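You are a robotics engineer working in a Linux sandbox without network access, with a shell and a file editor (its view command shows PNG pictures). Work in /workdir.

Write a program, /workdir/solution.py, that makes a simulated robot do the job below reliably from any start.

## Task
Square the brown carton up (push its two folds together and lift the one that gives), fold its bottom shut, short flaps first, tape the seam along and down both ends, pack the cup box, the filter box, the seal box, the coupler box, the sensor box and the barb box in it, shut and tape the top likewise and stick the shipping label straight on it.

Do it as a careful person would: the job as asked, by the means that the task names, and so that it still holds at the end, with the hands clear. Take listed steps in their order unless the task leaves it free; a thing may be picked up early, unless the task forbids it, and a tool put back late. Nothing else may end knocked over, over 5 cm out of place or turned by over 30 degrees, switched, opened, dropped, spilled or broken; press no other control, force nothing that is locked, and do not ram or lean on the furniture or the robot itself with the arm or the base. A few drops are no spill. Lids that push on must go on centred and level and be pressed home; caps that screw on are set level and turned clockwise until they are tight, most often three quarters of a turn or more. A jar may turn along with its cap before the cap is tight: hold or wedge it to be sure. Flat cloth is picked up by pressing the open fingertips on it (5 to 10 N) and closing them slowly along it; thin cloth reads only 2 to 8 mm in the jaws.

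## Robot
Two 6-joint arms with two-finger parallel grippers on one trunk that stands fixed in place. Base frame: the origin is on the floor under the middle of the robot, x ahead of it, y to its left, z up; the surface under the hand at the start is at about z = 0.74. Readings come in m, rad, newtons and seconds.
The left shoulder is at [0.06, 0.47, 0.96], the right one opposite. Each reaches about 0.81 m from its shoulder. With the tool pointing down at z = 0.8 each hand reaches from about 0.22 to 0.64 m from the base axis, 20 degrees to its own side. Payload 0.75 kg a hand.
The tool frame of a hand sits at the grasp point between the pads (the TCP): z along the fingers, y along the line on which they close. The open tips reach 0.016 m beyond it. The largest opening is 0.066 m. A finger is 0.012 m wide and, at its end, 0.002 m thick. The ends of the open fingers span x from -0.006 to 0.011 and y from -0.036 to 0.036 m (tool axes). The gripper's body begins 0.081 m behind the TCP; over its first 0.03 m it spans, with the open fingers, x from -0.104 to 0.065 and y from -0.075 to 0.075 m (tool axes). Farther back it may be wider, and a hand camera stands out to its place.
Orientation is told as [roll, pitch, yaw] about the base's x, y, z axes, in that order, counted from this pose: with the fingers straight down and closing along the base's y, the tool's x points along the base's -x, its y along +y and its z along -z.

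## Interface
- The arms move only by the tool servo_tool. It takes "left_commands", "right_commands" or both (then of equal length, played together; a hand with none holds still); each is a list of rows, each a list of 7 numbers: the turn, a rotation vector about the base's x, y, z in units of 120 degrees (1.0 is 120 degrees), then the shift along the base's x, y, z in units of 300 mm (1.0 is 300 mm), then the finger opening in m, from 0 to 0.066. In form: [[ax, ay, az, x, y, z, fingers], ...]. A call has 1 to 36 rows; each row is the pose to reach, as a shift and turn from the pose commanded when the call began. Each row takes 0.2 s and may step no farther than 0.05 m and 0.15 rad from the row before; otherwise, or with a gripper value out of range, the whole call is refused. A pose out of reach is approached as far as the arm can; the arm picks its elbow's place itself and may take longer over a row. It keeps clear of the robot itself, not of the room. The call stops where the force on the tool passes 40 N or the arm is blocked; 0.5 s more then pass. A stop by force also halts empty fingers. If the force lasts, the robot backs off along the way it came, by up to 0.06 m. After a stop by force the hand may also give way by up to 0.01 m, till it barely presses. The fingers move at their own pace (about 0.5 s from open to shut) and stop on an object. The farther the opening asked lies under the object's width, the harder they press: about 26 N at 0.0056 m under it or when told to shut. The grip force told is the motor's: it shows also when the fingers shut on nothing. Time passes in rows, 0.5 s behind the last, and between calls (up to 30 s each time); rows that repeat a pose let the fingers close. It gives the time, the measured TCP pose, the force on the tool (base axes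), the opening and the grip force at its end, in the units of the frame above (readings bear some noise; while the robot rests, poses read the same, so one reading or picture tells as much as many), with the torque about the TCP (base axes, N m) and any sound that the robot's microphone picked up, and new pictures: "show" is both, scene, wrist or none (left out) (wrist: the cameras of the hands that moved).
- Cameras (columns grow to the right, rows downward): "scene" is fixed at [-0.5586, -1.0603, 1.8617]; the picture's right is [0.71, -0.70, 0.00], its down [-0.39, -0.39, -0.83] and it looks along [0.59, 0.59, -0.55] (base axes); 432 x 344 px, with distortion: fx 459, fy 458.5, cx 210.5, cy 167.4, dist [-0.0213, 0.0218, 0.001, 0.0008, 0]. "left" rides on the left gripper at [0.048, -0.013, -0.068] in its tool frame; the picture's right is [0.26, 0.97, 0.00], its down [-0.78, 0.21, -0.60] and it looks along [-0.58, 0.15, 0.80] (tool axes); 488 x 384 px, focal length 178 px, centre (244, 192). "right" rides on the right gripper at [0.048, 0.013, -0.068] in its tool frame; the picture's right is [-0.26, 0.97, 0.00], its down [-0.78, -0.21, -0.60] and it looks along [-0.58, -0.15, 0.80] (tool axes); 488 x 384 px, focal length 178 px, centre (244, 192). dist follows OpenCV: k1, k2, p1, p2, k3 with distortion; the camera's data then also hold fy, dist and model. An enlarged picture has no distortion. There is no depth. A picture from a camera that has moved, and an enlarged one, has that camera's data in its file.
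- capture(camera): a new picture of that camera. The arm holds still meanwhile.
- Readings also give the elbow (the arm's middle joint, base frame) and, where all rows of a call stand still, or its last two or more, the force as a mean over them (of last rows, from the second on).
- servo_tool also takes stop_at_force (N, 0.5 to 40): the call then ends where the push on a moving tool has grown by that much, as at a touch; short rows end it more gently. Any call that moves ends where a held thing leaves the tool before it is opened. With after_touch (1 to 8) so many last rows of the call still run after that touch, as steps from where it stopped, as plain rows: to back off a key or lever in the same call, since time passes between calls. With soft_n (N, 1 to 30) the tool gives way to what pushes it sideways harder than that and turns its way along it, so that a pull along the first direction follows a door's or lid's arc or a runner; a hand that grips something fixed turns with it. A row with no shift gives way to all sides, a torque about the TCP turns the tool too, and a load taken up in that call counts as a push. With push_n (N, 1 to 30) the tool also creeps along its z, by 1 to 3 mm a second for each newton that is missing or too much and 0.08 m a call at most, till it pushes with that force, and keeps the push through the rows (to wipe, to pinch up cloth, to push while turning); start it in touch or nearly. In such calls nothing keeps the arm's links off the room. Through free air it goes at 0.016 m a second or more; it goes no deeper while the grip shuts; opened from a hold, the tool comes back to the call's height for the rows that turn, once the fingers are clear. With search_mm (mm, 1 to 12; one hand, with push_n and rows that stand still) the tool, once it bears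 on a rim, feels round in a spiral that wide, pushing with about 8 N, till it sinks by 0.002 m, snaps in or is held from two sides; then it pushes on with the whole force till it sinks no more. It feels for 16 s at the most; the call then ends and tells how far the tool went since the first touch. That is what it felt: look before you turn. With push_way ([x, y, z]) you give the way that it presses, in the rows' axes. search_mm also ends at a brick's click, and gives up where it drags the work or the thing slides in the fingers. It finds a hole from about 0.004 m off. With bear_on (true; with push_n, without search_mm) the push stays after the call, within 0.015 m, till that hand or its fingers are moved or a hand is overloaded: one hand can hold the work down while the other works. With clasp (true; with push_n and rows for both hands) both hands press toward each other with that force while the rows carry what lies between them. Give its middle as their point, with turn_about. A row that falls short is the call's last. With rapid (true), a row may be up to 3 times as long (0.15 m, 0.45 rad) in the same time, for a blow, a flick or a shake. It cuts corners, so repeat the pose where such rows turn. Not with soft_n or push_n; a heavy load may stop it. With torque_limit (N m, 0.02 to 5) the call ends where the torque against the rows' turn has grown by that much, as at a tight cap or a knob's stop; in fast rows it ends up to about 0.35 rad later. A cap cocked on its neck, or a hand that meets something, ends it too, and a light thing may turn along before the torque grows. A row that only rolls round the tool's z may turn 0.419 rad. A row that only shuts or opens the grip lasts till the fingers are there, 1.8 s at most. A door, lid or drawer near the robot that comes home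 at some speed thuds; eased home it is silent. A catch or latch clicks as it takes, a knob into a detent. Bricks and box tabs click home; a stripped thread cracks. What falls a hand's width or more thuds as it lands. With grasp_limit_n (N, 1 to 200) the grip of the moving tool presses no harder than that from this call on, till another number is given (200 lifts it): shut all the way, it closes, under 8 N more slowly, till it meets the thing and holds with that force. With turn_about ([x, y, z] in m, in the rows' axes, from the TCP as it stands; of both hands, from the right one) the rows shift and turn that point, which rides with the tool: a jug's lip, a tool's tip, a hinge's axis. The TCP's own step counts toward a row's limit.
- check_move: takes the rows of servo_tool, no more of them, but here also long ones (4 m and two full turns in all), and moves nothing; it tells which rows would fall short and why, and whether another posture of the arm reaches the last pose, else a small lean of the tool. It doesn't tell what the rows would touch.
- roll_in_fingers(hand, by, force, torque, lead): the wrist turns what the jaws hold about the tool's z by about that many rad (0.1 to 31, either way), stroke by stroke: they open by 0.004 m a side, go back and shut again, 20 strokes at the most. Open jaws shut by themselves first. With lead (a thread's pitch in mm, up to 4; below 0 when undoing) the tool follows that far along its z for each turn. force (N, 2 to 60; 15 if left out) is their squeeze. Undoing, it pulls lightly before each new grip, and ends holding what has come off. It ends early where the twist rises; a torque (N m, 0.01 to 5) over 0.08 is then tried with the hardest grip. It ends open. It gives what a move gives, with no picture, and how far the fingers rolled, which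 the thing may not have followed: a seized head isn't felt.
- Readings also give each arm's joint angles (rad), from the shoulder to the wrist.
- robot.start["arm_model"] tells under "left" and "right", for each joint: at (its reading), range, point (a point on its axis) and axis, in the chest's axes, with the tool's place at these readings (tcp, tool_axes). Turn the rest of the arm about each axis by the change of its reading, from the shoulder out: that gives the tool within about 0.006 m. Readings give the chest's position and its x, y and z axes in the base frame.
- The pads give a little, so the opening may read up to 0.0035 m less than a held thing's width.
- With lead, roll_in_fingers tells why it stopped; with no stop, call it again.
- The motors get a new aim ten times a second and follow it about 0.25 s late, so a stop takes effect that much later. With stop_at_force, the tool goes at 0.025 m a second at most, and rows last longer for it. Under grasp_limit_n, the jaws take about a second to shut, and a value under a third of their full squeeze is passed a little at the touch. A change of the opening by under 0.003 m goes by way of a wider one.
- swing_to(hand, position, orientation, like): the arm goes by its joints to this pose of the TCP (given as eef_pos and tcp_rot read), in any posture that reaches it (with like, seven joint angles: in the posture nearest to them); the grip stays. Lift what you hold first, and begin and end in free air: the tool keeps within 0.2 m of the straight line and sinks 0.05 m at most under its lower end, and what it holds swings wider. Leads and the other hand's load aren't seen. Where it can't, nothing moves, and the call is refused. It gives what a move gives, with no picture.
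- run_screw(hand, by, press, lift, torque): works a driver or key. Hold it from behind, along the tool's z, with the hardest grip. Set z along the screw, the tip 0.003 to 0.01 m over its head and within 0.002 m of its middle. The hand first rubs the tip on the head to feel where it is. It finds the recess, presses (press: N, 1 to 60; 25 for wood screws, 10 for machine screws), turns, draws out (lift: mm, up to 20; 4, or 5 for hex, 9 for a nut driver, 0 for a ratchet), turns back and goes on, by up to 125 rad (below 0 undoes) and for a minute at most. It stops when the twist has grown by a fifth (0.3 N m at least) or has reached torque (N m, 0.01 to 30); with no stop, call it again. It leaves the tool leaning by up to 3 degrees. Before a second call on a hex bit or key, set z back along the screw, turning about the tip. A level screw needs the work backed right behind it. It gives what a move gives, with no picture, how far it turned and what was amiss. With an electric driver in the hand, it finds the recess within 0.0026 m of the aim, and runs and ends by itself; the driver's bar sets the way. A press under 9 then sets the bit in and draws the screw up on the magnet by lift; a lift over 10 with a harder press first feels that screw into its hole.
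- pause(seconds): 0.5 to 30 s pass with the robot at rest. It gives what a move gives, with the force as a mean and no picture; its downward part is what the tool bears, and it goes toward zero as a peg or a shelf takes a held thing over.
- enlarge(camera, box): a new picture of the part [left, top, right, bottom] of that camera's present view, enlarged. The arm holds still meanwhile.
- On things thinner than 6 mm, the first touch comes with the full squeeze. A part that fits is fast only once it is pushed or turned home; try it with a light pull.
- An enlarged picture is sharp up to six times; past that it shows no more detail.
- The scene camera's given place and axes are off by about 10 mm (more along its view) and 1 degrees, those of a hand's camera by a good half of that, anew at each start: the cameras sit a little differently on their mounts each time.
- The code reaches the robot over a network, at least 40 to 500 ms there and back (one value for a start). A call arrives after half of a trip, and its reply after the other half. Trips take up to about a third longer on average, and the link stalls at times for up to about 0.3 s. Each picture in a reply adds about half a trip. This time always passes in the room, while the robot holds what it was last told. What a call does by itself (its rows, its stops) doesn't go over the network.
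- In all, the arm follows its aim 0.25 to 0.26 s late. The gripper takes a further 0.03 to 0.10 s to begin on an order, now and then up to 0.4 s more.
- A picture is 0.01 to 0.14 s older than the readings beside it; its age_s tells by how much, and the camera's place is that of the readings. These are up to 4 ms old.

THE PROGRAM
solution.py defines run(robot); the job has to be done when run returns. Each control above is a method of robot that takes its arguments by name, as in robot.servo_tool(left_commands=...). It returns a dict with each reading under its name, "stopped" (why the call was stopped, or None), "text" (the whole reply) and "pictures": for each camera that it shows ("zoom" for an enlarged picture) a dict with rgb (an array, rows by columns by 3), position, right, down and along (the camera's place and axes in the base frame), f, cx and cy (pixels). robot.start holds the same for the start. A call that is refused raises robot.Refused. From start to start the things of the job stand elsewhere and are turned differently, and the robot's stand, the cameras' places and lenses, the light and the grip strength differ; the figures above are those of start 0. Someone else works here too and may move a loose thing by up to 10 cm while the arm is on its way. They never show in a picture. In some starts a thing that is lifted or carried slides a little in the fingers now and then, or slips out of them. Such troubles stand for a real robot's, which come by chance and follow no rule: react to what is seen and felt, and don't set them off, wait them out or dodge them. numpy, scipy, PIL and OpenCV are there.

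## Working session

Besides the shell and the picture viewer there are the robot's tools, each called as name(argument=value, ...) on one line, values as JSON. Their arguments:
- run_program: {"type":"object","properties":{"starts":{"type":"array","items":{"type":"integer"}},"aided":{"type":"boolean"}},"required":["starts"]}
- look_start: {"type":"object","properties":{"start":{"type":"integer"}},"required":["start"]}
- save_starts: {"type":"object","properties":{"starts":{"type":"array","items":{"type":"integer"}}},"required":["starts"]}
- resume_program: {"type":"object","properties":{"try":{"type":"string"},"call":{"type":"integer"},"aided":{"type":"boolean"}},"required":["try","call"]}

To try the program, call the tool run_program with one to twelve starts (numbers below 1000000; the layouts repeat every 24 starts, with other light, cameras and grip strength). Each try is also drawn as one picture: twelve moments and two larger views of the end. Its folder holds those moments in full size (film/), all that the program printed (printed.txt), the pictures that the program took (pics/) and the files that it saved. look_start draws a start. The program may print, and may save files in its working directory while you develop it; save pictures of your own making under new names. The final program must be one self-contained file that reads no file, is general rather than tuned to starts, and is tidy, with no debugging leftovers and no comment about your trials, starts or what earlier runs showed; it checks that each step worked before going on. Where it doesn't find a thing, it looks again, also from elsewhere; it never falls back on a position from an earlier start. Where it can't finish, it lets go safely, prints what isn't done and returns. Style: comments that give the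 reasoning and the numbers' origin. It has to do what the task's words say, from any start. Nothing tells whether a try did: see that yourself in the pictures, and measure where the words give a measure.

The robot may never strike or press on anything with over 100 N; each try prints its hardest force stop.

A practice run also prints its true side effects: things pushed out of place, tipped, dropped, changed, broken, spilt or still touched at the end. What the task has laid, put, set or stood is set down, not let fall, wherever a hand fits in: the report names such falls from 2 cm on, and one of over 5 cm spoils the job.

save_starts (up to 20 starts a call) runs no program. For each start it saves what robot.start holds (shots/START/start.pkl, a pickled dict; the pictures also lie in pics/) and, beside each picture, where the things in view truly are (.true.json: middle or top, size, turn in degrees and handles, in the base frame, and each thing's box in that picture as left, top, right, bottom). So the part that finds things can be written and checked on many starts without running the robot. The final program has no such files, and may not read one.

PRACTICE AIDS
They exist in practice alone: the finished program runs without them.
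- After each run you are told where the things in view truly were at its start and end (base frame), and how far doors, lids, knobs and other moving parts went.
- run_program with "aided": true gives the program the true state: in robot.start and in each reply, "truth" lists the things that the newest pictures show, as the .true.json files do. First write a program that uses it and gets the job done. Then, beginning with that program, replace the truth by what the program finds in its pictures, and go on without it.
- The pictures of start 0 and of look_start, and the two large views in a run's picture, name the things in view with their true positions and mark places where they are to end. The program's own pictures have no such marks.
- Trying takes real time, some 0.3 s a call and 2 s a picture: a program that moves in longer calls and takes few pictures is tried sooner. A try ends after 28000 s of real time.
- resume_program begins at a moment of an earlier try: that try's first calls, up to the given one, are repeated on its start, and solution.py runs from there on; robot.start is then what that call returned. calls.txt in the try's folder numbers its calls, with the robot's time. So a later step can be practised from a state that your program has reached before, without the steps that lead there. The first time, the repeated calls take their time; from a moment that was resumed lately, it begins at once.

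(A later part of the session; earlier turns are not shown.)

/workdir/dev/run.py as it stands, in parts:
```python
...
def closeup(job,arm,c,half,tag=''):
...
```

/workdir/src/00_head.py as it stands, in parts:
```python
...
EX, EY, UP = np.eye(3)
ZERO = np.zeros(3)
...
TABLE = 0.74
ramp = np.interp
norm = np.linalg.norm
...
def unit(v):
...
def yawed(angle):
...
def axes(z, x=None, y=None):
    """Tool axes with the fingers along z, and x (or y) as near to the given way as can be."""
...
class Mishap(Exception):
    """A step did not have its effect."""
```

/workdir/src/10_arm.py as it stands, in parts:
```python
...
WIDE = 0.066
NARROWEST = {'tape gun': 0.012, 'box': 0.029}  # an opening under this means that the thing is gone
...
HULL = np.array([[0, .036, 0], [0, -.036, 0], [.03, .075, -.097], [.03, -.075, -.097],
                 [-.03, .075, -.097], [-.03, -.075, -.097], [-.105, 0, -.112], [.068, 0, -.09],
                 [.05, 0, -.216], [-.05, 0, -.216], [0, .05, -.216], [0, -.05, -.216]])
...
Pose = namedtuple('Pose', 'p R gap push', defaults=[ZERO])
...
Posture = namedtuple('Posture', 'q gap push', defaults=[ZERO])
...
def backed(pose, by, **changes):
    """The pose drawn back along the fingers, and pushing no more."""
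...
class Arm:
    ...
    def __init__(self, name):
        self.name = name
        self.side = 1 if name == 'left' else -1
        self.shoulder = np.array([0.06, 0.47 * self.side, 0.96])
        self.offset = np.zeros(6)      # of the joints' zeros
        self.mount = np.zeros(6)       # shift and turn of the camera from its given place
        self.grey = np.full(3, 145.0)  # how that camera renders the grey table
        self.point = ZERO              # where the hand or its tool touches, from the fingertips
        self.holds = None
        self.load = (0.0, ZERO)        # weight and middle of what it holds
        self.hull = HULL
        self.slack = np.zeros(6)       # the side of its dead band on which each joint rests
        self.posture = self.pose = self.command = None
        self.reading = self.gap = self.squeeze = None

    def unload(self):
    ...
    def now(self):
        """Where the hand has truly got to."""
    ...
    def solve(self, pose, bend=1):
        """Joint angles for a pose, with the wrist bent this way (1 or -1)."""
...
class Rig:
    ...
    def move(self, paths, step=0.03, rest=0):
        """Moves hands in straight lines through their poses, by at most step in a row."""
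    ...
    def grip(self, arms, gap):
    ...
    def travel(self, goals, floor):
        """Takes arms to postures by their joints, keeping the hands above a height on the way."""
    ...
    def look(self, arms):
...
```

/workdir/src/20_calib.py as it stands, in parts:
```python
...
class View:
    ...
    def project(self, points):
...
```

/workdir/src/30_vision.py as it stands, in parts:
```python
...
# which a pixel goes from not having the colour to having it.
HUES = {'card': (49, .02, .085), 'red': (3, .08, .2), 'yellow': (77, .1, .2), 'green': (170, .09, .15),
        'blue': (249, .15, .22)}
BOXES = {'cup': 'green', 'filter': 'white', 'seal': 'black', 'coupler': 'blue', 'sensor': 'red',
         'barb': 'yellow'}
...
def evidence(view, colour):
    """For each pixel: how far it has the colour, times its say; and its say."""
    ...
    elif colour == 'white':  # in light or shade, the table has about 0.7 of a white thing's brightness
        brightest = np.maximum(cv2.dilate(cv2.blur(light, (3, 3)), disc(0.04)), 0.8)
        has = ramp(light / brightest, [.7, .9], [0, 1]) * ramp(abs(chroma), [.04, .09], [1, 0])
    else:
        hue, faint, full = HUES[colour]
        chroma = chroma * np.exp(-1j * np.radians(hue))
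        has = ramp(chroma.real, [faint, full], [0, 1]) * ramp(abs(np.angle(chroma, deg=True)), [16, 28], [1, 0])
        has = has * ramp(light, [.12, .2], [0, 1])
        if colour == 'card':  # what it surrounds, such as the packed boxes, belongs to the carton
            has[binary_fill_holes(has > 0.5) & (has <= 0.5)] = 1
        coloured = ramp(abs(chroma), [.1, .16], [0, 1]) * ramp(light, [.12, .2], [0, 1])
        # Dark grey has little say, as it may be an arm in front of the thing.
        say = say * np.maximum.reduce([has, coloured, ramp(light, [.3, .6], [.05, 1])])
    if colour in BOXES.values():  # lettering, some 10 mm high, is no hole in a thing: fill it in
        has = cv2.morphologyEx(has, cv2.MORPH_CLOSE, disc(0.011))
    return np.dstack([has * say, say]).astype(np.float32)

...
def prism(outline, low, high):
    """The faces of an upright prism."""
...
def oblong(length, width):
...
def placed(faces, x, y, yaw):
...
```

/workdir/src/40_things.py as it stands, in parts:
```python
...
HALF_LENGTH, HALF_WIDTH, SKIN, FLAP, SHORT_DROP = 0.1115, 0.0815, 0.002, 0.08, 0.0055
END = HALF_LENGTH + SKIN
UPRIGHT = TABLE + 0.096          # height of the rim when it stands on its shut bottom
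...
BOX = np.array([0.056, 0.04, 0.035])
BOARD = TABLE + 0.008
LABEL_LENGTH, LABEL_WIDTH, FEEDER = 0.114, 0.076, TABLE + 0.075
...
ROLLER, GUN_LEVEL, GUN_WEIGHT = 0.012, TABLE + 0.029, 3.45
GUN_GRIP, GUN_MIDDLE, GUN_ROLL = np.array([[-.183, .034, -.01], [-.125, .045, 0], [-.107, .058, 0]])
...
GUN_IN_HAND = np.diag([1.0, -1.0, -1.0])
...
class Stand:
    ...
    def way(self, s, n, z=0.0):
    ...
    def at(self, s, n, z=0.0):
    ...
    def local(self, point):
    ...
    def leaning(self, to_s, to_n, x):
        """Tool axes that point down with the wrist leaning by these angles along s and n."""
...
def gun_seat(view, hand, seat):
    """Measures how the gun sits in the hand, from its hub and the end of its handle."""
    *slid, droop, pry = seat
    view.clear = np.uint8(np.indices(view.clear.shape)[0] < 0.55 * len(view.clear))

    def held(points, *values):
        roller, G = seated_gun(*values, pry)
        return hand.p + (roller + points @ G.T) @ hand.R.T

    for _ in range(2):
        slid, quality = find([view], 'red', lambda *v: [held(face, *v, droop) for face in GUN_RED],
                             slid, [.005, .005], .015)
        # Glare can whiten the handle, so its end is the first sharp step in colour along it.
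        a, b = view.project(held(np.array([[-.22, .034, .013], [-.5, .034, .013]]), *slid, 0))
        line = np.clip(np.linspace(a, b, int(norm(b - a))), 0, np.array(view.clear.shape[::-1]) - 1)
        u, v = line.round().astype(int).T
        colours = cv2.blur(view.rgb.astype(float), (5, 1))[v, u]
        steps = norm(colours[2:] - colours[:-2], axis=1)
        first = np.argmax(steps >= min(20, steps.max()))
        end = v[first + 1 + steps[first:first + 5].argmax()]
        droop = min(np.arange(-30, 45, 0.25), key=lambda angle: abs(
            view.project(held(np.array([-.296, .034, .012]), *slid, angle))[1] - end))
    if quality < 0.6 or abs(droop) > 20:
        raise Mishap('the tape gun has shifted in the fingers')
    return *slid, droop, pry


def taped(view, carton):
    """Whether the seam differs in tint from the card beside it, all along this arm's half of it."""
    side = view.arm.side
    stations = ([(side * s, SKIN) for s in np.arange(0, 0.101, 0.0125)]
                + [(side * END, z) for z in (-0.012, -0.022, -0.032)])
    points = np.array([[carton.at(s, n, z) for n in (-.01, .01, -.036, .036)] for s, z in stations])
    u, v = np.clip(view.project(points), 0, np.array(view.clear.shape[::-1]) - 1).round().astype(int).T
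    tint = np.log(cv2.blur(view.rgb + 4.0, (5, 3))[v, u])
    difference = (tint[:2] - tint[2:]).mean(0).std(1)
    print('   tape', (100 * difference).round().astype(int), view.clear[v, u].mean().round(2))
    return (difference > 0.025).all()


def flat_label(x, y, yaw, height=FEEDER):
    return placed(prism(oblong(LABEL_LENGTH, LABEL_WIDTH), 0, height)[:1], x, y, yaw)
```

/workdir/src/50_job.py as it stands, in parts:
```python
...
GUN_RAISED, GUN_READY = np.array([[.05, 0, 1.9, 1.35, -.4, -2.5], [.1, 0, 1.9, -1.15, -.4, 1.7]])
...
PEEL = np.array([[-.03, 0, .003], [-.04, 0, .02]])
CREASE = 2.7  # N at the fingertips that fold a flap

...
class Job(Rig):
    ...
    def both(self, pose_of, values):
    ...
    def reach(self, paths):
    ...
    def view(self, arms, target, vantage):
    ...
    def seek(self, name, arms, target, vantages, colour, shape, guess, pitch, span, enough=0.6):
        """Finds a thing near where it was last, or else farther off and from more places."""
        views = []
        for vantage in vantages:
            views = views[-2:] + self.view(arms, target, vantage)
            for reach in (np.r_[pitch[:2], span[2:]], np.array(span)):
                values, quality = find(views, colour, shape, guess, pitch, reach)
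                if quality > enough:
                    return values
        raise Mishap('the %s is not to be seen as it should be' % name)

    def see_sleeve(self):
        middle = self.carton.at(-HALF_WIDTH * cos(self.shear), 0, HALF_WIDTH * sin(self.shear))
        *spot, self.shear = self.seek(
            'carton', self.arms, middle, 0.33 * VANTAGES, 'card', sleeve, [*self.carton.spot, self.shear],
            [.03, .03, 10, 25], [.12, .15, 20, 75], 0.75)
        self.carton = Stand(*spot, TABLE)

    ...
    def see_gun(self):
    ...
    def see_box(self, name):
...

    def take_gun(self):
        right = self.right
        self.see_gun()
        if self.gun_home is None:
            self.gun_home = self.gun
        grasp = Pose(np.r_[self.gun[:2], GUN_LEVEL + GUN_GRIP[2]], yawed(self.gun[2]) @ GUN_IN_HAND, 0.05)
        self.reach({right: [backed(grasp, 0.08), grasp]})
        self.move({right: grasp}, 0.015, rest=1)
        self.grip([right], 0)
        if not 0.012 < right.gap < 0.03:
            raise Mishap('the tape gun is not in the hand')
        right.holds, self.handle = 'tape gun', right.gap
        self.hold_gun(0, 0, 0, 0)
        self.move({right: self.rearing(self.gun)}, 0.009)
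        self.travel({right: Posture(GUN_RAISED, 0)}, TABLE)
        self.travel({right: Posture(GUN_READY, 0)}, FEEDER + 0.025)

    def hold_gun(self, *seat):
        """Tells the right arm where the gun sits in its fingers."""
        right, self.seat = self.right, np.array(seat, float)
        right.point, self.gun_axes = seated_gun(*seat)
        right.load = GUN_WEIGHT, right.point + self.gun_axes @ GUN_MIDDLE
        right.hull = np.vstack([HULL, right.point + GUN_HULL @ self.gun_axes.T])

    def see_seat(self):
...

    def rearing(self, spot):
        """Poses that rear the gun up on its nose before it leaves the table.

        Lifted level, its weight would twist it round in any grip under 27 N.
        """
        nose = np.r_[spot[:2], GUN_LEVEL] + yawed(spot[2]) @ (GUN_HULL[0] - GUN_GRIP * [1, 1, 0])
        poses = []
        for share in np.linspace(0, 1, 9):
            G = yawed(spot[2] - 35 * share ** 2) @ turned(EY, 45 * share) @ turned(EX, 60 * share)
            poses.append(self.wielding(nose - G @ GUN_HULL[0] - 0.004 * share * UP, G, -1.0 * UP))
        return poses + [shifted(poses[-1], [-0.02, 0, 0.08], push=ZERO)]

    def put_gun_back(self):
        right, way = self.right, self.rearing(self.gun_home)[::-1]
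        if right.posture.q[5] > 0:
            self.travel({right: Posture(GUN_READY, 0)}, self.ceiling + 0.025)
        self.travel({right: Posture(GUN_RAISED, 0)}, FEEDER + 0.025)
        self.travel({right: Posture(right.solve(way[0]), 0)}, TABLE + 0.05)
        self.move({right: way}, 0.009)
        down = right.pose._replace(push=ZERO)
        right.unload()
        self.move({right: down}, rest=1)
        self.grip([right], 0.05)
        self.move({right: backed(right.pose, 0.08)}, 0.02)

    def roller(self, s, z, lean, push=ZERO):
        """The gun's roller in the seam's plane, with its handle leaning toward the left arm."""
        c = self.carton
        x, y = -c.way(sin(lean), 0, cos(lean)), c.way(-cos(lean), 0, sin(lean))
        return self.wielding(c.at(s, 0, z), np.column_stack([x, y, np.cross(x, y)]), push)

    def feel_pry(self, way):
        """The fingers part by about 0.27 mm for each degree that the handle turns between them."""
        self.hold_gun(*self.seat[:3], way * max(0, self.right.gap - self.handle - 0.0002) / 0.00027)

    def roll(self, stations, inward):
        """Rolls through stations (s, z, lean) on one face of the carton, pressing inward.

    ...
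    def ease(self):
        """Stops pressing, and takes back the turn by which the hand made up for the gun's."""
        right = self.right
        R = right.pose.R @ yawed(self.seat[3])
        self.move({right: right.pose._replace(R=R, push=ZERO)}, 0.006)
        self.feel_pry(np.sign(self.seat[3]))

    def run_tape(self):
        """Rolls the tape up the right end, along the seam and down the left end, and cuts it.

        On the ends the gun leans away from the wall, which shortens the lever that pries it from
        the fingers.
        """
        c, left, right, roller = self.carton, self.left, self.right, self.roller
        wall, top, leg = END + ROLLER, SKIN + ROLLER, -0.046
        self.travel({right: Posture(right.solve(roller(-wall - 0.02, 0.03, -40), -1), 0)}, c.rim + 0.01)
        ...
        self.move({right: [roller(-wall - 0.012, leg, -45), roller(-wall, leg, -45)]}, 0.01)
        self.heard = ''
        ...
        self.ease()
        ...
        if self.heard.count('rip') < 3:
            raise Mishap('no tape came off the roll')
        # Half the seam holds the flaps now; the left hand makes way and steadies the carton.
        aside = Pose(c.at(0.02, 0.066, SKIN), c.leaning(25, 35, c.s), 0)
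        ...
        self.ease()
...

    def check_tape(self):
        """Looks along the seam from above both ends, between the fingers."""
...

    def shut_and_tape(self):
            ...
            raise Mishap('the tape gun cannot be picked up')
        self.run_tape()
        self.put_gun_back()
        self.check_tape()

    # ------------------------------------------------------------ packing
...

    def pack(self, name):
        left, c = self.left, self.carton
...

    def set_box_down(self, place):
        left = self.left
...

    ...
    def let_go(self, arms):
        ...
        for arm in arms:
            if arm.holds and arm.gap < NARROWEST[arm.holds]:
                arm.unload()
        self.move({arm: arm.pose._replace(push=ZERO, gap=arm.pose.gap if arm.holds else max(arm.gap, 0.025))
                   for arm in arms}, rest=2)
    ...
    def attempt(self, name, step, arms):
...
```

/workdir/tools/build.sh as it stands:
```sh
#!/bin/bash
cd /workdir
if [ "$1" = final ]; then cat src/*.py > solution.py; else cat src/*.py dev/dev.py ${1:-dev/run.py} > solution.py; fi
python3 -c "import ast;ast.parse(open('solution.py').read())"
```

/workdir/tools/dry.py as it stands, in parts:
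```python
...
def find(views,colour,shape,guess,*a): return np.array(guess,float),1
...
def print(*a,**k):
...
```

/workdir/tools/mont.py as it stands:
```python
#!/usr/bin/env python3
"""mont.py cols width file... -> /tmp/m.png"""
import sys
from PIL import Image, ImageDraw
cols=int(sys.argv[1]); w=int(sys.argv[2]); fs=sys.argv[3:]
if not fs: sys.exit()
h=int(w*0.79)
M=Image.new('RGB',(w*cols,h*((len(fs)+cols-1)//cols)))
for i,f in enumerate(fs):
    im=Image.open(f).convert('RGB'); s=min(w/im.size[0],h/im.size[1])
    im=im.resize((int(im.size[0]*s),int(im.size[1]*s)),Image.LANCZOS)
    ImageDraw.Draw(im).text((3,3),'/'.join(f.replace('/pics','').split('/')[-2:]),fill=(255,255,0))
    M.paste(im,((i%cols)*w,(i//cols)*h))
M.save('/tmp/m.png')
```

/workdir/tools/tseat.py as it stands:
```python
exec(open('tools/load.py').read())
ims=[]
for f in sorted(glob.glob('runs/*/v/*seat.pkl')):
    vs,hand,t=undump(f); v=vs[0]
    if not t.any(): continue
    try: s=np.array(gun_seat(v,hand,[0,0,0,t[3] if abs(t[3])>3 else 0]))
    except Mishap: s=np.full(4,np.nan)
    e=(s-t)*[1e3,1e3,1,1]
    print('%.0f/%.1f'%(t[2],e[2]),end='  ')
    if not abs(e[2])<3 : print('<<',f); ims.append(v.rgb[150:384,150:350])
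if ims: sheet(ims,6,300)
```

View /tmp/m.png

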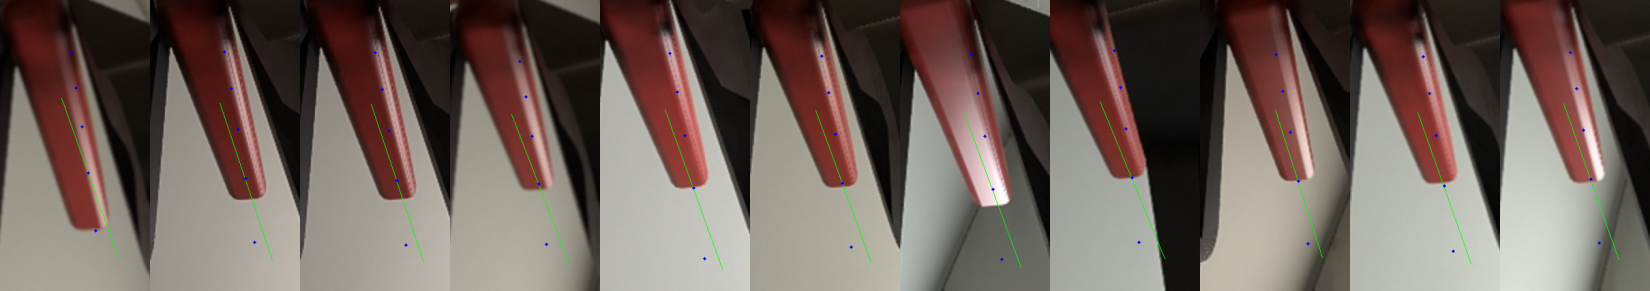

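```bash
cd /workdir && python3 - <<'E'
p='src/40_things.py'; s=open(p).read()
s=s.replace("""        a, b = view.project(held(np.array([[-.22, .034, .013], [-.5, .034, .013]]), *slid, 0))
""","""        a, b = (view.project(held(np.array([x, .036, .013]), *slid, angle)) for x, angle in ((-.22, 0), (-.296, 25)))
""")
open(p,'w').write(s)
E
python3 tools/tseat.py; sed -i 's/np.array(\[x, .036, .013\])/np.array([x, .034, .013])/' src/40_things.py; echo; python3 tools/tseat.py;  sed -i 's/np.array(\[x, .034, .013\])/np.array([x, .032, .013])/' src/40_things.py; echo; python3 tools/tseat.py; sed -i 's/np.array(\[x, .032, .013\])/np.array([x, .034, .013])/' src/40_things.py; cat > dev/cfg.py <<'E'
plan='job.run_tape()'
E
tools/build.sh
```

```text
4/-1.4  3/-1.1  -0/-6.1  << runs/062_start5/v/187_seat.pkl
4/-1.4  3/-5.9  << runs/063_start5/v/185_seat.pkl
1/-2.5  0/-1.6  12/-0.3  11/-0.1  1/-1.4  1/-2.6  -0/-1.1  1/-2.5  0/1.5  4/-5.0  << runs/067_start13/v/154_seat.pkl
3/-6.6  << runs/067_start13/v/191_seat.pkl
2/-1.3  -1/-0.5  1/-5.4  << runs/067_start3/v/153_seat.pkl
-1/-4.8  << runs/067_start3/v/191_seat.pkl
0/-2.3  -1/0.7  0/-0.9  2/-10.2  << runs/067_start6/v/191_seat.pkl
0/-1.0  -0/-0.6  1/-1.3  1/-0.7  -0/-6.4  << runs/067_start7/v/172_seat.pkl
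1/7.2  << runs/067_start9/v/226_seat.pkl

4/-0.9  3/-0.8  -0/-1.3  4/-1.4  3/1.1  1/-0.8  0/0.7  12/-0.3  11/0.2  1/-1.1  1/-0.8  -0/-0.1  1/-0.8  0/1.3  4/-1.0  3/-1.6  2/-1.1  -1/-0.5  1/-1.6  -1/-0.8  0/0.2  -1/0.7  0/-0.6  2/-4.0  << runs/067_start6/v/191_seat.pkl
0/-1.0  -0/-0.3  1/-1.3  1/-0.4  -0/-2.9  1/11.5  << runs/067_start9/v/226_seat.pkl

4/-0.9  3/-1.1  -0/0.4  4/-1.4  3/1.1  1/-0.8  0/0.7  12/-0.3  11/-0.1  1/-1.1  1/-0.8  -0/-0.1  1/-0.8  0/1.3  4/-0.5  3/-0.4  2/-1.3  -1/-0.5  1/-1.4  -1/0.2  0/0.5  -1/0.7  0/-0.6  2/-0.2  0/-1.0  -0/-0.3  1/-1.3  1/-0.4  -0/-0.6  1/0.7  
```

resume_program(try="067_start10", call=151, aided=true)

```text
start 10: the program ran to its end; ended at 533 s after 42 calls; force stops 0; side effects: tape gun is still touched; picture: runs/071_start10/film.png
truly, at the start (base frame, m): brown carton middle [0.379, 0.09, 0.742], turned -90.0 degrees; cup box middle [0.592, 0.485, 0.765], turned -171.0 degrees; brown carton inside top [0.336, 0.09, 0.823], turned -90.0 degrees; filter box middle [0.497, 0.474, 0.765], turned -178.0 degrees; seal box middle [0.601, 0.405, 0.765], turned -176.0 degrees; coupler box middle [0.505, 0.395, 0.765], turned -169.0 degrees; sensor box middle [0.609, 0.326, 0.765], turned -170.0 degrees; barb box middle [0.514, 0.315, 0.765], turned -177.0 degrees; shipping label middle [0.422, -0.43, 0.815], turned -90.0 degrees; brown carton front bottom flap middle [0.29, 0.09, 0.742], turned to 0.0 degrees (shut 90.0, open 0.0); brown carton back bottom flap middle [0.29, -0.07, 0.751], turned to 0.0 degrees (shut 90.0, open 0.0); brown carton left bottom flap middle [0.294, 0.12, 0.748], turned to 0.0 degrees (shut 90.0, open 0.0); brown carton back wall middle [0.378, -0.07, 0.751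], turned to 178.0 degrees (shut 90.0, open 0.0); brown carton left wall middle [0.378, 0.12, 0.748], turned to 2.0 degrees (shut 90.0, open 0.0); brown carton right bottom flap middle [0.294, -0.1, 0.745], turned to -0.0 degrees (shut 90.0, open 0.0); brown carton right wall middle [0.378, -0.1, 0.745], turned to 2.0 degrees (shut 90.0, open 0.0)
truly, at the end (base frame, m): brown carton middle [0.352, -0.064, 0.869], turned -29.0 degrees; cup box middle [0.592, 0.485, 0.765], turned -171.0 degrees; filter box middle [0.497, 0.474, 0.765], turned -178.0 degrees; seal box middle [0.601, 0.405, 0.765], turned -176.0 degrees; coupler box middle [0.505, 0.395, 0.765], turned -169.0 degrees; sensor box middle [0.609, 0.326, 0.765], turned -170.0 degrees; barb box middle [0.514, 0.315, 0.765], turned -177.0 degrees; shipping label middle [0.422, -0.43, 0.815], turned -90.0 degrees; red tape gun middle [0.568, -0.086, 1.106], turned 151.0 degrees; brown carton back bottom flap middle [0.416, 0.041, 0.917], turned to 90.1 degrees (shut 90.0, open 0.0); brown carton back wall middle [0.436, 0.077, 0.869], turned to 91.6 degrees (shut 90.0, open 0.0); brown carton left bottom flap middle [0.332, 0.041, 0.913], turned to 89.8 degrees (shut 90.0, open 0.0); brown carton left wall middle [0.297, 0.061, 0.869], turned to 88.4 degrees (shut 90.0, open 0.0); brown carton front bottom flap middle [0.372, -0.028, 0.917], turned to 90.1 degrees (shut 90.0, open 0.0); brown carton left top flap middle [0.297, 0.061, 0.784], turned to -0.0 degrees (shut 90.0, open 0.0); brown carton right top flap middle [0.492, -0.049, 0.784], turned to -0.0 degrees (shut 90.0, open 0.0)
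truly, parts that move: brown carton front bottom flap turns from 90 (shut) to 0 (open) degrees: 0 at the start, 0 to 90.3 on the way, 90.1 at the end; brown carton back bottom flap turns from 90 (shut) to 0 (open) degrees: 0 at the start, -1.4 to 90.3 on the way, 90.1 at the end; brown carton left bottom flap turns from 90 (shut) to 0 (open) degrees: 0 at the start, -2.7 to 92.7 on the way, 89.8 at the end; brown carton back wall turns from 90 (shut) to 0 (open) degrees: 178 at the start, 45 to 178 on the way, 91.6 at the end; brown carton left wall turns from 90 (shut) to 0 (open) degrees: 2 at the start, 2 to 124.5 on the way, 88.4 at the end; brown carton right bottom flap turns from 90 (shut) to 0 (open) degrees: -0 at the start, -2.4 to 96.8 on the way, 89.8 at the end; brown carton right wall turns from 90 (shut) to 0 (open) degrees: 2 at the start, 2 to 135 on the way, 88.7 at the end; brown carton left top flap turns from 90 (shut) to 0 (open) degrees: 0 at the start, 0 to 0 on the way, -0 at the end
```

```bash
cd /workdir && cut -c1-260 runs/071_start10/out.txt; grep -n -B2 -A8 "seat" runs/067_start4/out.txt | cut -c1-200 | head -12
```

```text
resumed 151 dt -0.4 dq 0.000
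   seat -0 -4 d0.0 p0.0 true -5 7 d1.1 p-0.4 q0.81
 r <3 p-0 F11.5> <3 p-0 F10.0> <4 p-0 F10.8> <4 p-2 F10.0> r <5 p-5 F5.0> <4 p-8 F5.3>
 <-0 p0 F4.9> <-0 p0 F4.8> rr <-0 p0 F3.0> rr <0 p0 F2.6> <-0 p0 F4.0>
 r <1 p0 F3.1>
 r <-0 p0 F2.1> rr <-1 p-0 F1.6> rr <0 p-0 F1.6> r <0 p-0 F1.5>
 r <3 p0 F6.1> <3 p0 F10.1> <5 p0 F8.0> r <5 p0 F7.4> <5 p0 F6.8> r <3 p2 F4.2>
 snap   seat 2 -2 d-0.8 p0.0 true -2 6 d-0.6 p0.1 q0.85
[193] 533s run_tape C 352 -64 869 y-29 t90 b[shut] sq GUN -1 6 d-1 p0
real 214s
12-[140] 357s hold_seam C 406 -113 869 y-41 t90 b[shut] t[-0 - - -]
13-[151] 403s take_gun C 405 -114 869 y-41 t90 GUN -2 5 d-0 p-0
14:   seat -6 -3 d0.2 p0.0 true -3 8 d0.0 p-0.3 q0.89
15: r <3 p-4> r r r rr <-2 p0> <-0 p0> r r rr rr <-1 p-0> r r r <3 p0> snap   seat -6 -3 d-0.2 p0.0 true -4 6 d-0.9 p0.3 q0.90
16-[192] 518s run_tape C 407 -113 869 y-40 t90 GUN -4 6 d-1 p0
17-[201] 550s put_gun_back
18-   tape [22 23 24 24 25 25 25 24 25 17 17 17] 1.0
19-   tape [30 30 29 28 28 28 29 30 31 15 13 13] 1.0
20-[209] 572s check_tape
21-[220] 608s turn_back C 364 68 869 y-88 t90 t[- -0 - -]
22-[232] 652s turn_over C 499 73 790 y-90 t90 t[-0 -0 - 1]
23-    [246] spread_flaps:671 l -8 -10 -2 dq0.02 g2 r 14 -2 0 dq0.02 g2
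```

```bash
cd /workdir && sed -i 's/np.array(\[x, .034, .013\])/np.array([x, .032, .013])/' src/40_things.py && cat > dev/cfg.py <<'E'
plan='''
job.put_gun_back(); job.check_tape(); c=job.carton
for a in job.arms: closeup(job,a,c.at(a.side*END,0,-.02),.05)
job.reach(job.both(lambda side, s: Pose(c.at(side * s, -0.014, -0.05), c.leaning(side*40, -10, side * c.s), WIDE), [0.17]))
for a in job.arms: closeup(job,a,c.at(a.side*END,0,-.025),.05)
'''
E
tools/build.sh
```

```text
(no output)
```

resume_program(try="071_start10", call=193, aided=true)

```text
start 10: the program ran to its end; ended at 604 s after 29 calls; force stops 0; side effects: none; picture: runs/072_start10/film.png
truly, at the start (base frame, m): brown carton middle [0.379, 0.09, 0.742], turned -90.0 degrees; cup box middle [0.592, 0.485, 0.765], turned -171.0 degrees; brown carton inside top [0.336, 0.09, 0.823], turned -90.0 degrees; filter box middle [0.497, 0.474, 0.765], turned -178.0 degrees; seal box middle [0.601, 0.405, 0.765], turned -176.0 degrees; coupler box middle [0.505, 0.395, 0.765], turned -169.0 degrees; sensor box middle [0.609, 0.326, 0.765], turned -170.0 degrees; barb box middle [0.514, 0.315, 0.765], turned -177.0 degrees; shipping label middle [0.422, -0.43, 0.815], turned -90.0 degrees; brown carton front bottom flap middle [0.29, 0.09, 0.742], turned to 0.0 degrees (shut 90.0, open 0.0); brown carton back bottom flap middle [0.29, -0.07, 0.751], turned to 0.0 degrees (shut 90.0, open 0.0); brown carton left bottom flap middle [0.294, 0.12, 0.748], turned to 0.0 degrees (shut 90.0, open 0.0); brown carton back wall middle [0.378, -0.07, 0.751], turned to 178.0 degrees (shut 90.0, open 0.0); brown carton left wall middle [0.378, 0.12, 0.748], turned to 2.0 degrees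 (shut 90.0, open 0.0); brown carton right bottom flap middle [0.294, -0.1, 0.745], turned to -0.0 degrees (shut 90.0, open 0.0); brown carton right wall middle [0.378, -0.1, 0.745], turned to 2.0 degrees (shut 90.0, open 0.0)
truly, at the end (base frame, m): brown carton middle [0.352, -0.064, 0.869], turned -29.0 degrees; cup box middle [0.592, 0.485, 0.765], turned -171.0 degrees; brown carton inside top [0.392, 0.007, 0.911], turned -29.0 degrees; filter box middle [0.497, 0.474, 0.765], turned -178.0 degrees; seal box middle [0.601, 0.405, 0.765], turned -176.0 degrees; coupler box middle [0.505, 0.395, 0.765], turned -169.0 degrees; sensor box middle [0.609, 0.326, 0.765], turned -170.0 degrees; barb box middle [0.514, 0.315, 0.765], turned -177.0 degrees; shipping label middle [0.422, -0.43, 0.815], turned -90.0 degrees; brown carton left wall middle [0.297, 0.061, 0.869], turned to 88.4 degrees (shut 90.0, open 0.0); brown carton right wall middle [0.492, -0.048, 0.869], turned to 88.4 degrees (shut 90.0, open 0.0); brown carton right bottom flap middle [0.457, -0.028, 0.913], turned to 89.8 degrees (shut 90.0, open 0.0); brown carton left bottom flap middle [0.332, 0.041, 0.913], turned to 89.8 degrees (shut 90.0, open 0.0); brown carton left top flap middle [0.297, 0.061, 0.784], turned to -0.0 degrees (shut 90.0, open 0.0); brown carton right top flap middle [0.492, -0.049, 0.784], turned to -0.0 degrees (shut 90.0, open 0.0); brown carton front bottom flap middle [0.372, -0.028, 0.917], turned to 90.1 degrees (shut 90.0, open 0.0)
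truly, parts that move: brown carton front bottom flap turns from 90 (shut) to 0 (open) degrees: 0 at the start, 0 to 90.3 on the way, 90.1 at the end; brown carton back bottom flap turns from 90 (shut) to 0 (open) degrees: 0 at the start, 0 to 90.3 on the way, 90.1 at the end; brown carton left bottom flap turns from 90 (shut) to 0 (open) degrees: 0 at the start, 0 to 90 on the way, 89.8 at the end; brown carton back wall turns from 90 (shut) to 0 (open) degrees: 178 at the start, 91.5 to 178 on the way, 91.6 at the end; brown carton left wall turns from 90 (shut) to 0 (open) degrees: 2 at the start, 2 to 88.5 on the way, 88.4 at the end; brown carton right bottom flap turns from 90 (shut) to 0 (open) degrees: -0 at the start, -0 to 90 on the way, 89.8 at the end; brown carton right wall turns from 90 (shut) to 0 (open) degrees: 2 at the start, 2 to 88.4 on the way, 88.4 at the end; brown carton left top flap turns from 90 (shut) to 0 (open) degrees: -0 at the start, -0 to -0 on the way, -0 at the end
```

```bash
cd /workdir && cut -c1-160 runs/072_start10/out.txt; tools/mont.py 3 440 runs/072_start10/c/*.jpg runs/067_start4/v/t2_seam.jpg runs/067_start3/v/t2_seam.jpg
```

```text
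resumed 193 dt -0.4 dq 0.002
[204] 567s put_gun_back C 352 -64 869 y-29 t90 b[shut] sq
   tape [22 23 24 25 25 25 24 24 24 25 24 23] 1.0
   tape [29 30 30 29 28 27 27 27 27 19 18 18] 0.98
[213] 592s check_tape t[-0 - - -]
closeup (384, 488, 3) 825.6 355.0 217.4 [221. 187.] [0.02 0.03 1.  ]
closeup (384, 488, 3) 806.2 158.2 225.9 [264. 185.] [-0.08  0.04  1.  ]
closeup (384, 488, 3) 699.2 232.2 70.5 [248. 223.] [-0.    0.01  1.  ]
closeup (384, 488, 3) 706.4 255.9 146.5 [241. 204.] [-0.07  0.04  1.  ]
real 95s
```

View /tmp/m.png

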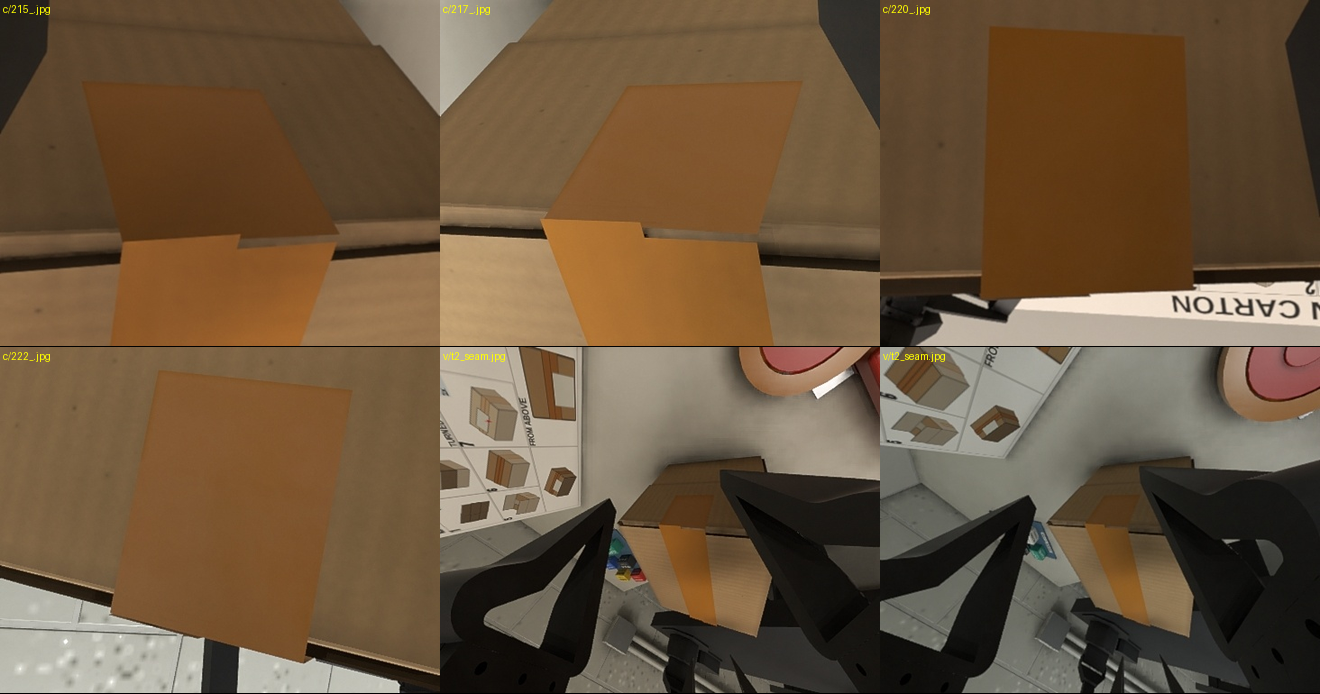

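```bash
cd /workdir && python3 - <<'E'
def sub(p,pairs):
    s=open(p).read()
    for a,b in pairs:
        assert s.count(a)==1,(a,s.count(a)); s=s.replace(a,b)
    open(p,'w').write(s)
open('tools/sub.py','w').write('''def sub(p,*pairs):
    s=open(p).read()
    for a,b in pairs:
        assert s.count(a)==1,(a,s.count(a)); s=s.replace(a,b)
    open(p,'w').write(s)
def between(p,a,b,new):
    s=open(p).read(); i=s.index(a); j=s.index(b,i); open(p,'w').write(s[:i]+new+s[j:])
J='/workdir/src/50_job.py'; A='/workdir/src/10_arm.py'; V='/workdir/src/30_vision.py'; TH='/workdir/src/40_things.py'
''')
exec(open('tools/sub.py').read())
sub(A,("""        self.holds = None
""","""        self.holds = self.spot = None  # what it holds, and the array that tells where to look for that
"""))
sub(V,("""HUES = {'card': (49, .02, .085), 'red': (3, .08, .2), 'yellow': (77, .1, .2), 'green': (170, .09, .15),
        'blue': (249, .15, .22)}""","""HUES = {'card': (49, .02, .085), 'carton': (49, .02, .085), 'red': (3, .08, .2), 'yellow': (77, .1, .2),
        'green': (170, .09, .15), 'blue': (249, .15, .22)}"""),
("if colour == 'card':  # what it surrounds, such as the packed boxes, belongs to the carton","if colour == 'carton':  # what the card surrounds, such as the packed boxes, belongs to it"))
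s=open(J).read().replace("'card'","'carton'"); open(J,'w').write(s)
sub(J,("""        for vantage in vantages:
            views = views[-2:] + self.view(arms, target, vantage)
            for reach in (np.r_[pitch[:2], span[2:]], np.array(span)):
                values, quality = find(views, colour, shape, guess, pitch, reach)
""","""        for vantage, wider in zip(vantages, (1, 1.5, 2)):
            views = views[-2:] + self.view(arms, target, vantage)
            for reach in (pitch[:2], wider * np.array(span[:2])):
                values, quality = find(views, colour, shape, guess, pitch, np.r_[reach, span[2:]])
"""))
between(J,"    def take_gun(self):","    def hold_gun(",'''    def grasp_gun(self):
        """Grips the gun where it was last seen, and slides it to its own place if it has strayed."""
        right = self.right

        def grasp(spot, gap=0.0, push=ZERO):
            return Pose(np.r_[spot[:2], GUN_LEVEL + GUN_GRIP[2]], yawed(spot[2]) @ GUN_IN_HAND, gap, push)

        self.reach({right: [backed(grasp(self.gun, 0.05), 0.08), grasp(self.gun), grasp(self.gun_home)]})
        self.move({right: grasp(self.gun, 0.05)}, 0.015, rest=1)
        self.grip([right], 0)
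        if not NARROWEST['tape gun'] < right.gap < 0.03:
            raise Mishap('the tape gun is not in the hand')
        if self.gun_strayed():
            self.move({right: [grasp(self.gun, 0, 2 * UP), grasp(self.gun_home, 0, 2 * UP), grasp(self.gun_home)]}, 0.008)
        self.gun = self.gun_home.copy()

    def gun_strayed(self):
        return (abs(self.gun - self.gun_home) > [0.02, 0.02, 10]).any()

    def release_gun(self):
        self.grip([self.right], 0.05)
        self.move({self.right: backed(self.right.pose, 0.08)}, 0.02)

    def take_gun(self):
        right = self.right
        self.see_gun()
        if self.gun_home is None:
            self.gun_home = self.gun.copy()
        self.grasp_gun()
        right.holds, right.spot, self.handle = 'tape gun', self.gun, right.gap
        self.hold_gun(0, 0, 0, 0)
        self.move({right: self.rearing()}, 0.009)
        self.travel({right: Posture(GUN_RAISED, 0)}, TABLE)
        self.travel({right: Posture(GUN_READY, 0)}, FEEDER + 0.025)

''')
sub(J,("def rearing(self, spot):","def rearing(self):"),
("""        nose = np.r_[spot[:2], GUN_LEVEL]""","""        spot = self.gun_home
        nose = np.r_[spot[:2], GUN_LEVEL]"""),
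("self.rearing(self.gun_home)[::-1]","self.rearing()[::-1]"),
("""        self.move({right: down}, rest=1)
        self.grip([right], 0.05)
        self.move({right: backed(right.pose, 0.08)}, 0.02)
""","""        self.move({right: down}, rest=1)
        self.release_gun()

    def return_gun(self):
        if self.right.holds:
            self.see_seat()
            self.put_gun_back()
        self.see_gun()
        if self.gun_strayed():
            self.grasp_gun()
            self.release_gun()
            self.see_gun()
        if self.gun_strayed():
            raise Mishap('the tape gun is not in its place')
        self.gun_home = None
"""))
between(J,"    def run_tape(self):","        # Half the seam holds",'''    def start_tape(self):
        """Rolls the tape up the right end and to the middle of the seam. Tells whether it ran.

        On the end the gun leans far from the wall, which shortens the lever that pries it from the
        fingers; any farther, and its roll would meet the table.
        """
        c, right, roller = self.carton, self.right, self.roller
        wall, top = END + ROLLER, SKIN + ROLLER
        self.travel({right: Posture(right.solve(roller(-wall - 0.02, 0.03, -40), -1), 0)}, c.rim + 0.01)
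        self.see_seat()
        self.move({right: [roller(-wall - 0.012, -LEG, -50), roller(-wall, -LEG, -50)]}, 0.01)
        depth = self.roll([(-wall, z, -50) for z in (-LEG, -LEG, *np.linspace(-LEG, -0.002, 6))], c.s)
        self.ease()
        first = -0.107 + max(0, depth - 0.003)  # just past the edge as felt, less what the hand flexes
        self.move({right: [roller(depth - wall, 0.022, -35), roller(first, 0.022, 5), roller(first, top, 5)]}, 0.005)
        self.heard = ''
        self.roll([(s, top, 5) for s in (first, first, -0.08, -0.04, 0)], -UP)
        if self.heard.count('rip') >= 3:  # the roll rips once for every 20 mm or so
            return True
        self.ease()
        self.move({right: [roller(0, 0.04, 5), roller(-0.1, 0.07, -20)]}, 0.02)
        return False

    def run_tape(self):
        """Tapes from low on the right end, along the seam and down the left end, and cuts the tape."""
        c, left, right, roller = self.carton, self.left, self.right, self.roller
        wall, top = END + ROLLER, SKIN + ROLLER
        if not any(self.start_tape() for _ in range(3)):
            raise Mishap('no tape came off the roll')
''')
s=open(J).read(); i=s.index("        # Half the seam holds"); j=s.index("    def check_tape")
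import re
s=s[:i]+re.sub(r'\bleg\b','-LEG',s[i:j])+s[j:]; open(J,'w').write(s)
sub(J,("""        self.feel_pry(np.sign(self.seat[3]))
        self.see_seat()
""","""        self.feel_pry(np.sign(self.seat[3]))
"""),
("""        self.run_tape()
        self.put_gun_back()
        self.check_tape()
""","""        self.run_tape()
        self.attempt('put the tape gun back', self.return_gun, self.arms)
        self.check_tape()
"""),
("CREASE = 2.7","LEG = 0.046   # how far the roller goes down an end wall: just short of its middle\nCREASE = 2.7"))
sub(TH,("return (difference > 0.025).all()","return (difference > 0.06).all()"),
("def flat_label(",'''def covered(view, middle, yaw):
    """Whether something hides the card where a box's top should be; glare can bleach its colour."""
    top, = placed(prism(0.8 * oblong(*BOX[:2]), 0, BOARD + BOX[2])[:1], *middle[:2], yaw)
    mask = cv2.fillConvexPoly(np.zeros_like(view.clear), view.project(top).astype(np.int32), 1) & view.clear
    print('   packed', mask.sum(), round(cv2.mean(evidence(view, 'card'), mask)[0], 2))
    return mask.any() and cv2.mean(evidence(view, 'card'), mask)[0] < 0.4


def flat_label('''))
between(J,"    def pack(self, name):","    def set_box_down",'''    def in_carton(self, s, n):
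        """The left hand on a box on the carton's floor, leaning toward the middle of the opening."""
        c = self.carton
        return Pose(c.at(s, n, TABLE + 0.027 - UPRIGHT), c.leaning(-170 * s, -250 * n, c.s), 0.027)

    def box_grasp(self, x, y, yaw):
        c, point, long_way = self.carton, np.array([x, y, BOARD + 0.016]), yawed(yaw)[:, 0]
        s, n, _ = c.local(point)
        away = c.way(s - np.clip(s, -0.155, 0.155), n - np.clip(n, -HALF_WIDTH, HALF_WIDTH))
        outward = (point - self.left.shoulder) * [1, 1, 0]
        if away.any():
            # Near the flaps the hand leans away and turns its narrower side to them; far out it leans to reach.
            z = (-UP - ramp(norm(away), [.07, .12], [.27, 0]) * unit(away)
                 + ramp(norm(outward), [.57, .72], [0, .8]) * unit(outward))
            facing = -away if norm(away) < 0.14 else c.s - EX
        else:  # it has slipped out over the carton
            z, facing = self.in_carton(s, n).R[:, 2], c.s
        return Pose(point, axes(z, long_way * np.sign(long_way @ facing)), 0.062)

    def pack(self, name):
        """Sets a box into its own place of three rows of two, with room for a finger between them."""
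        left, c = self.left, self.carton
        row, file = divmod(list(BOXES).index(name), 2)
        place = self.in_carton(-0.052 + 0.062 * row, 0.029 - 0.058 * file)
        self.see_box(name)
        if norm(self.boxes[name][:2] - place.p[:2]) < 0.008:
            return
        grasp = self.box_grasp(*self.boxes[name])
        self.reach({left: [backed(grasp, 0.1), grasp]})
        self.move({left: grasp}, 0.02, rest=1)
        self.grip([left], place.gap)
        if not 0.031 < left.gap < 0.046:
            raise Mishap('the %s box is not in the hand' % name)
        left.holds, left.spot, self.box_home = 'box', self.boxes[name], left.pose
        self.move({left: backed(left.pose, 0.12)}, 0.02)
        left.hull = np.vstack([HULL, [[.028, 0, .025], [-.028, 0, .025]]])
        self.set_box_down(place)
        self.boxes[name] = np.r_[place.p[:2], c.spot[2]]
        if not covered(*self.look([left]), place.p, c.spot[2]):
            raise Mishap('the %s box is not in its place' % name)

''')
sub(J,("""            if arm.holds and arm.gap < NARROWEST[arm.holds]:
                arm.unload()""","""            if arm.holds and arm.gap < NARROWEST[arm.holds]:
                arm.spot[:2] = arm.now().p[:2]
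                arm.unload()"""))
E
grep -n "boxes" src/50_job.py; grep -n "rearing\|take_gun\|run_tape\|card\|def find\|taped\|see_" tools/dry.py
```

```text
39:        self.boxes = {}
103:        self.boxes[name] = self.seek(
104:            name + ' box', [self.left], np.r_[self.boxes[name][:2], BOARD], 0.19 * ABOVE, BOXES[name],
105:            small_box(BOXES[name]), self.boxes[name], [.012, .012, 30], [.12, .12, 90], 0.5)
136:            self.boxes[name], _ = find(left, colour, small_box(colour), spot, [.01, .01, 30], [0, 0, 90])
144:        """How far these points keep from the gun and from the board under the boxes, in plan."""
147:        discs += [(spot, 0.06) for spot in self.boxes.values()]
172:        """As near to the left arm as leaves its hand room between the spread flaps and the boxes."""
175:                for spot in self.boxes.values())
753:        if norm(self.boxes[name][:2] - place.p[:2]) < 0.008:
755:        grasp = self.box_grasp(*self.boxes[name])
761:        left.holds, left.spot, self.box_home = 'box', self.boxes[name], left.pose
765:        self.boxes[name] = np.r_[place.p[:2], c.spot[2]]
47:    def see_seat(s): pass
86:                if not s.right.load[0] and not(a is s.right and ('take_gun' in w or 'gun_back' in w) and not tr):
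93:                if k.rim>.8 and (tr or 'pack' in w or 'gun_back' in w or 'take_gun' in w or 'run_tape' in w or 'label' in w):
109:            arm.gap=max(arm.posture.gap,.0218 if 'take_gun' in w or arm.load[0] else .04 if 'pack' in w else 0)
111:def find(views,colour,shape,guess,*a): return np.array(guess,float),1
```

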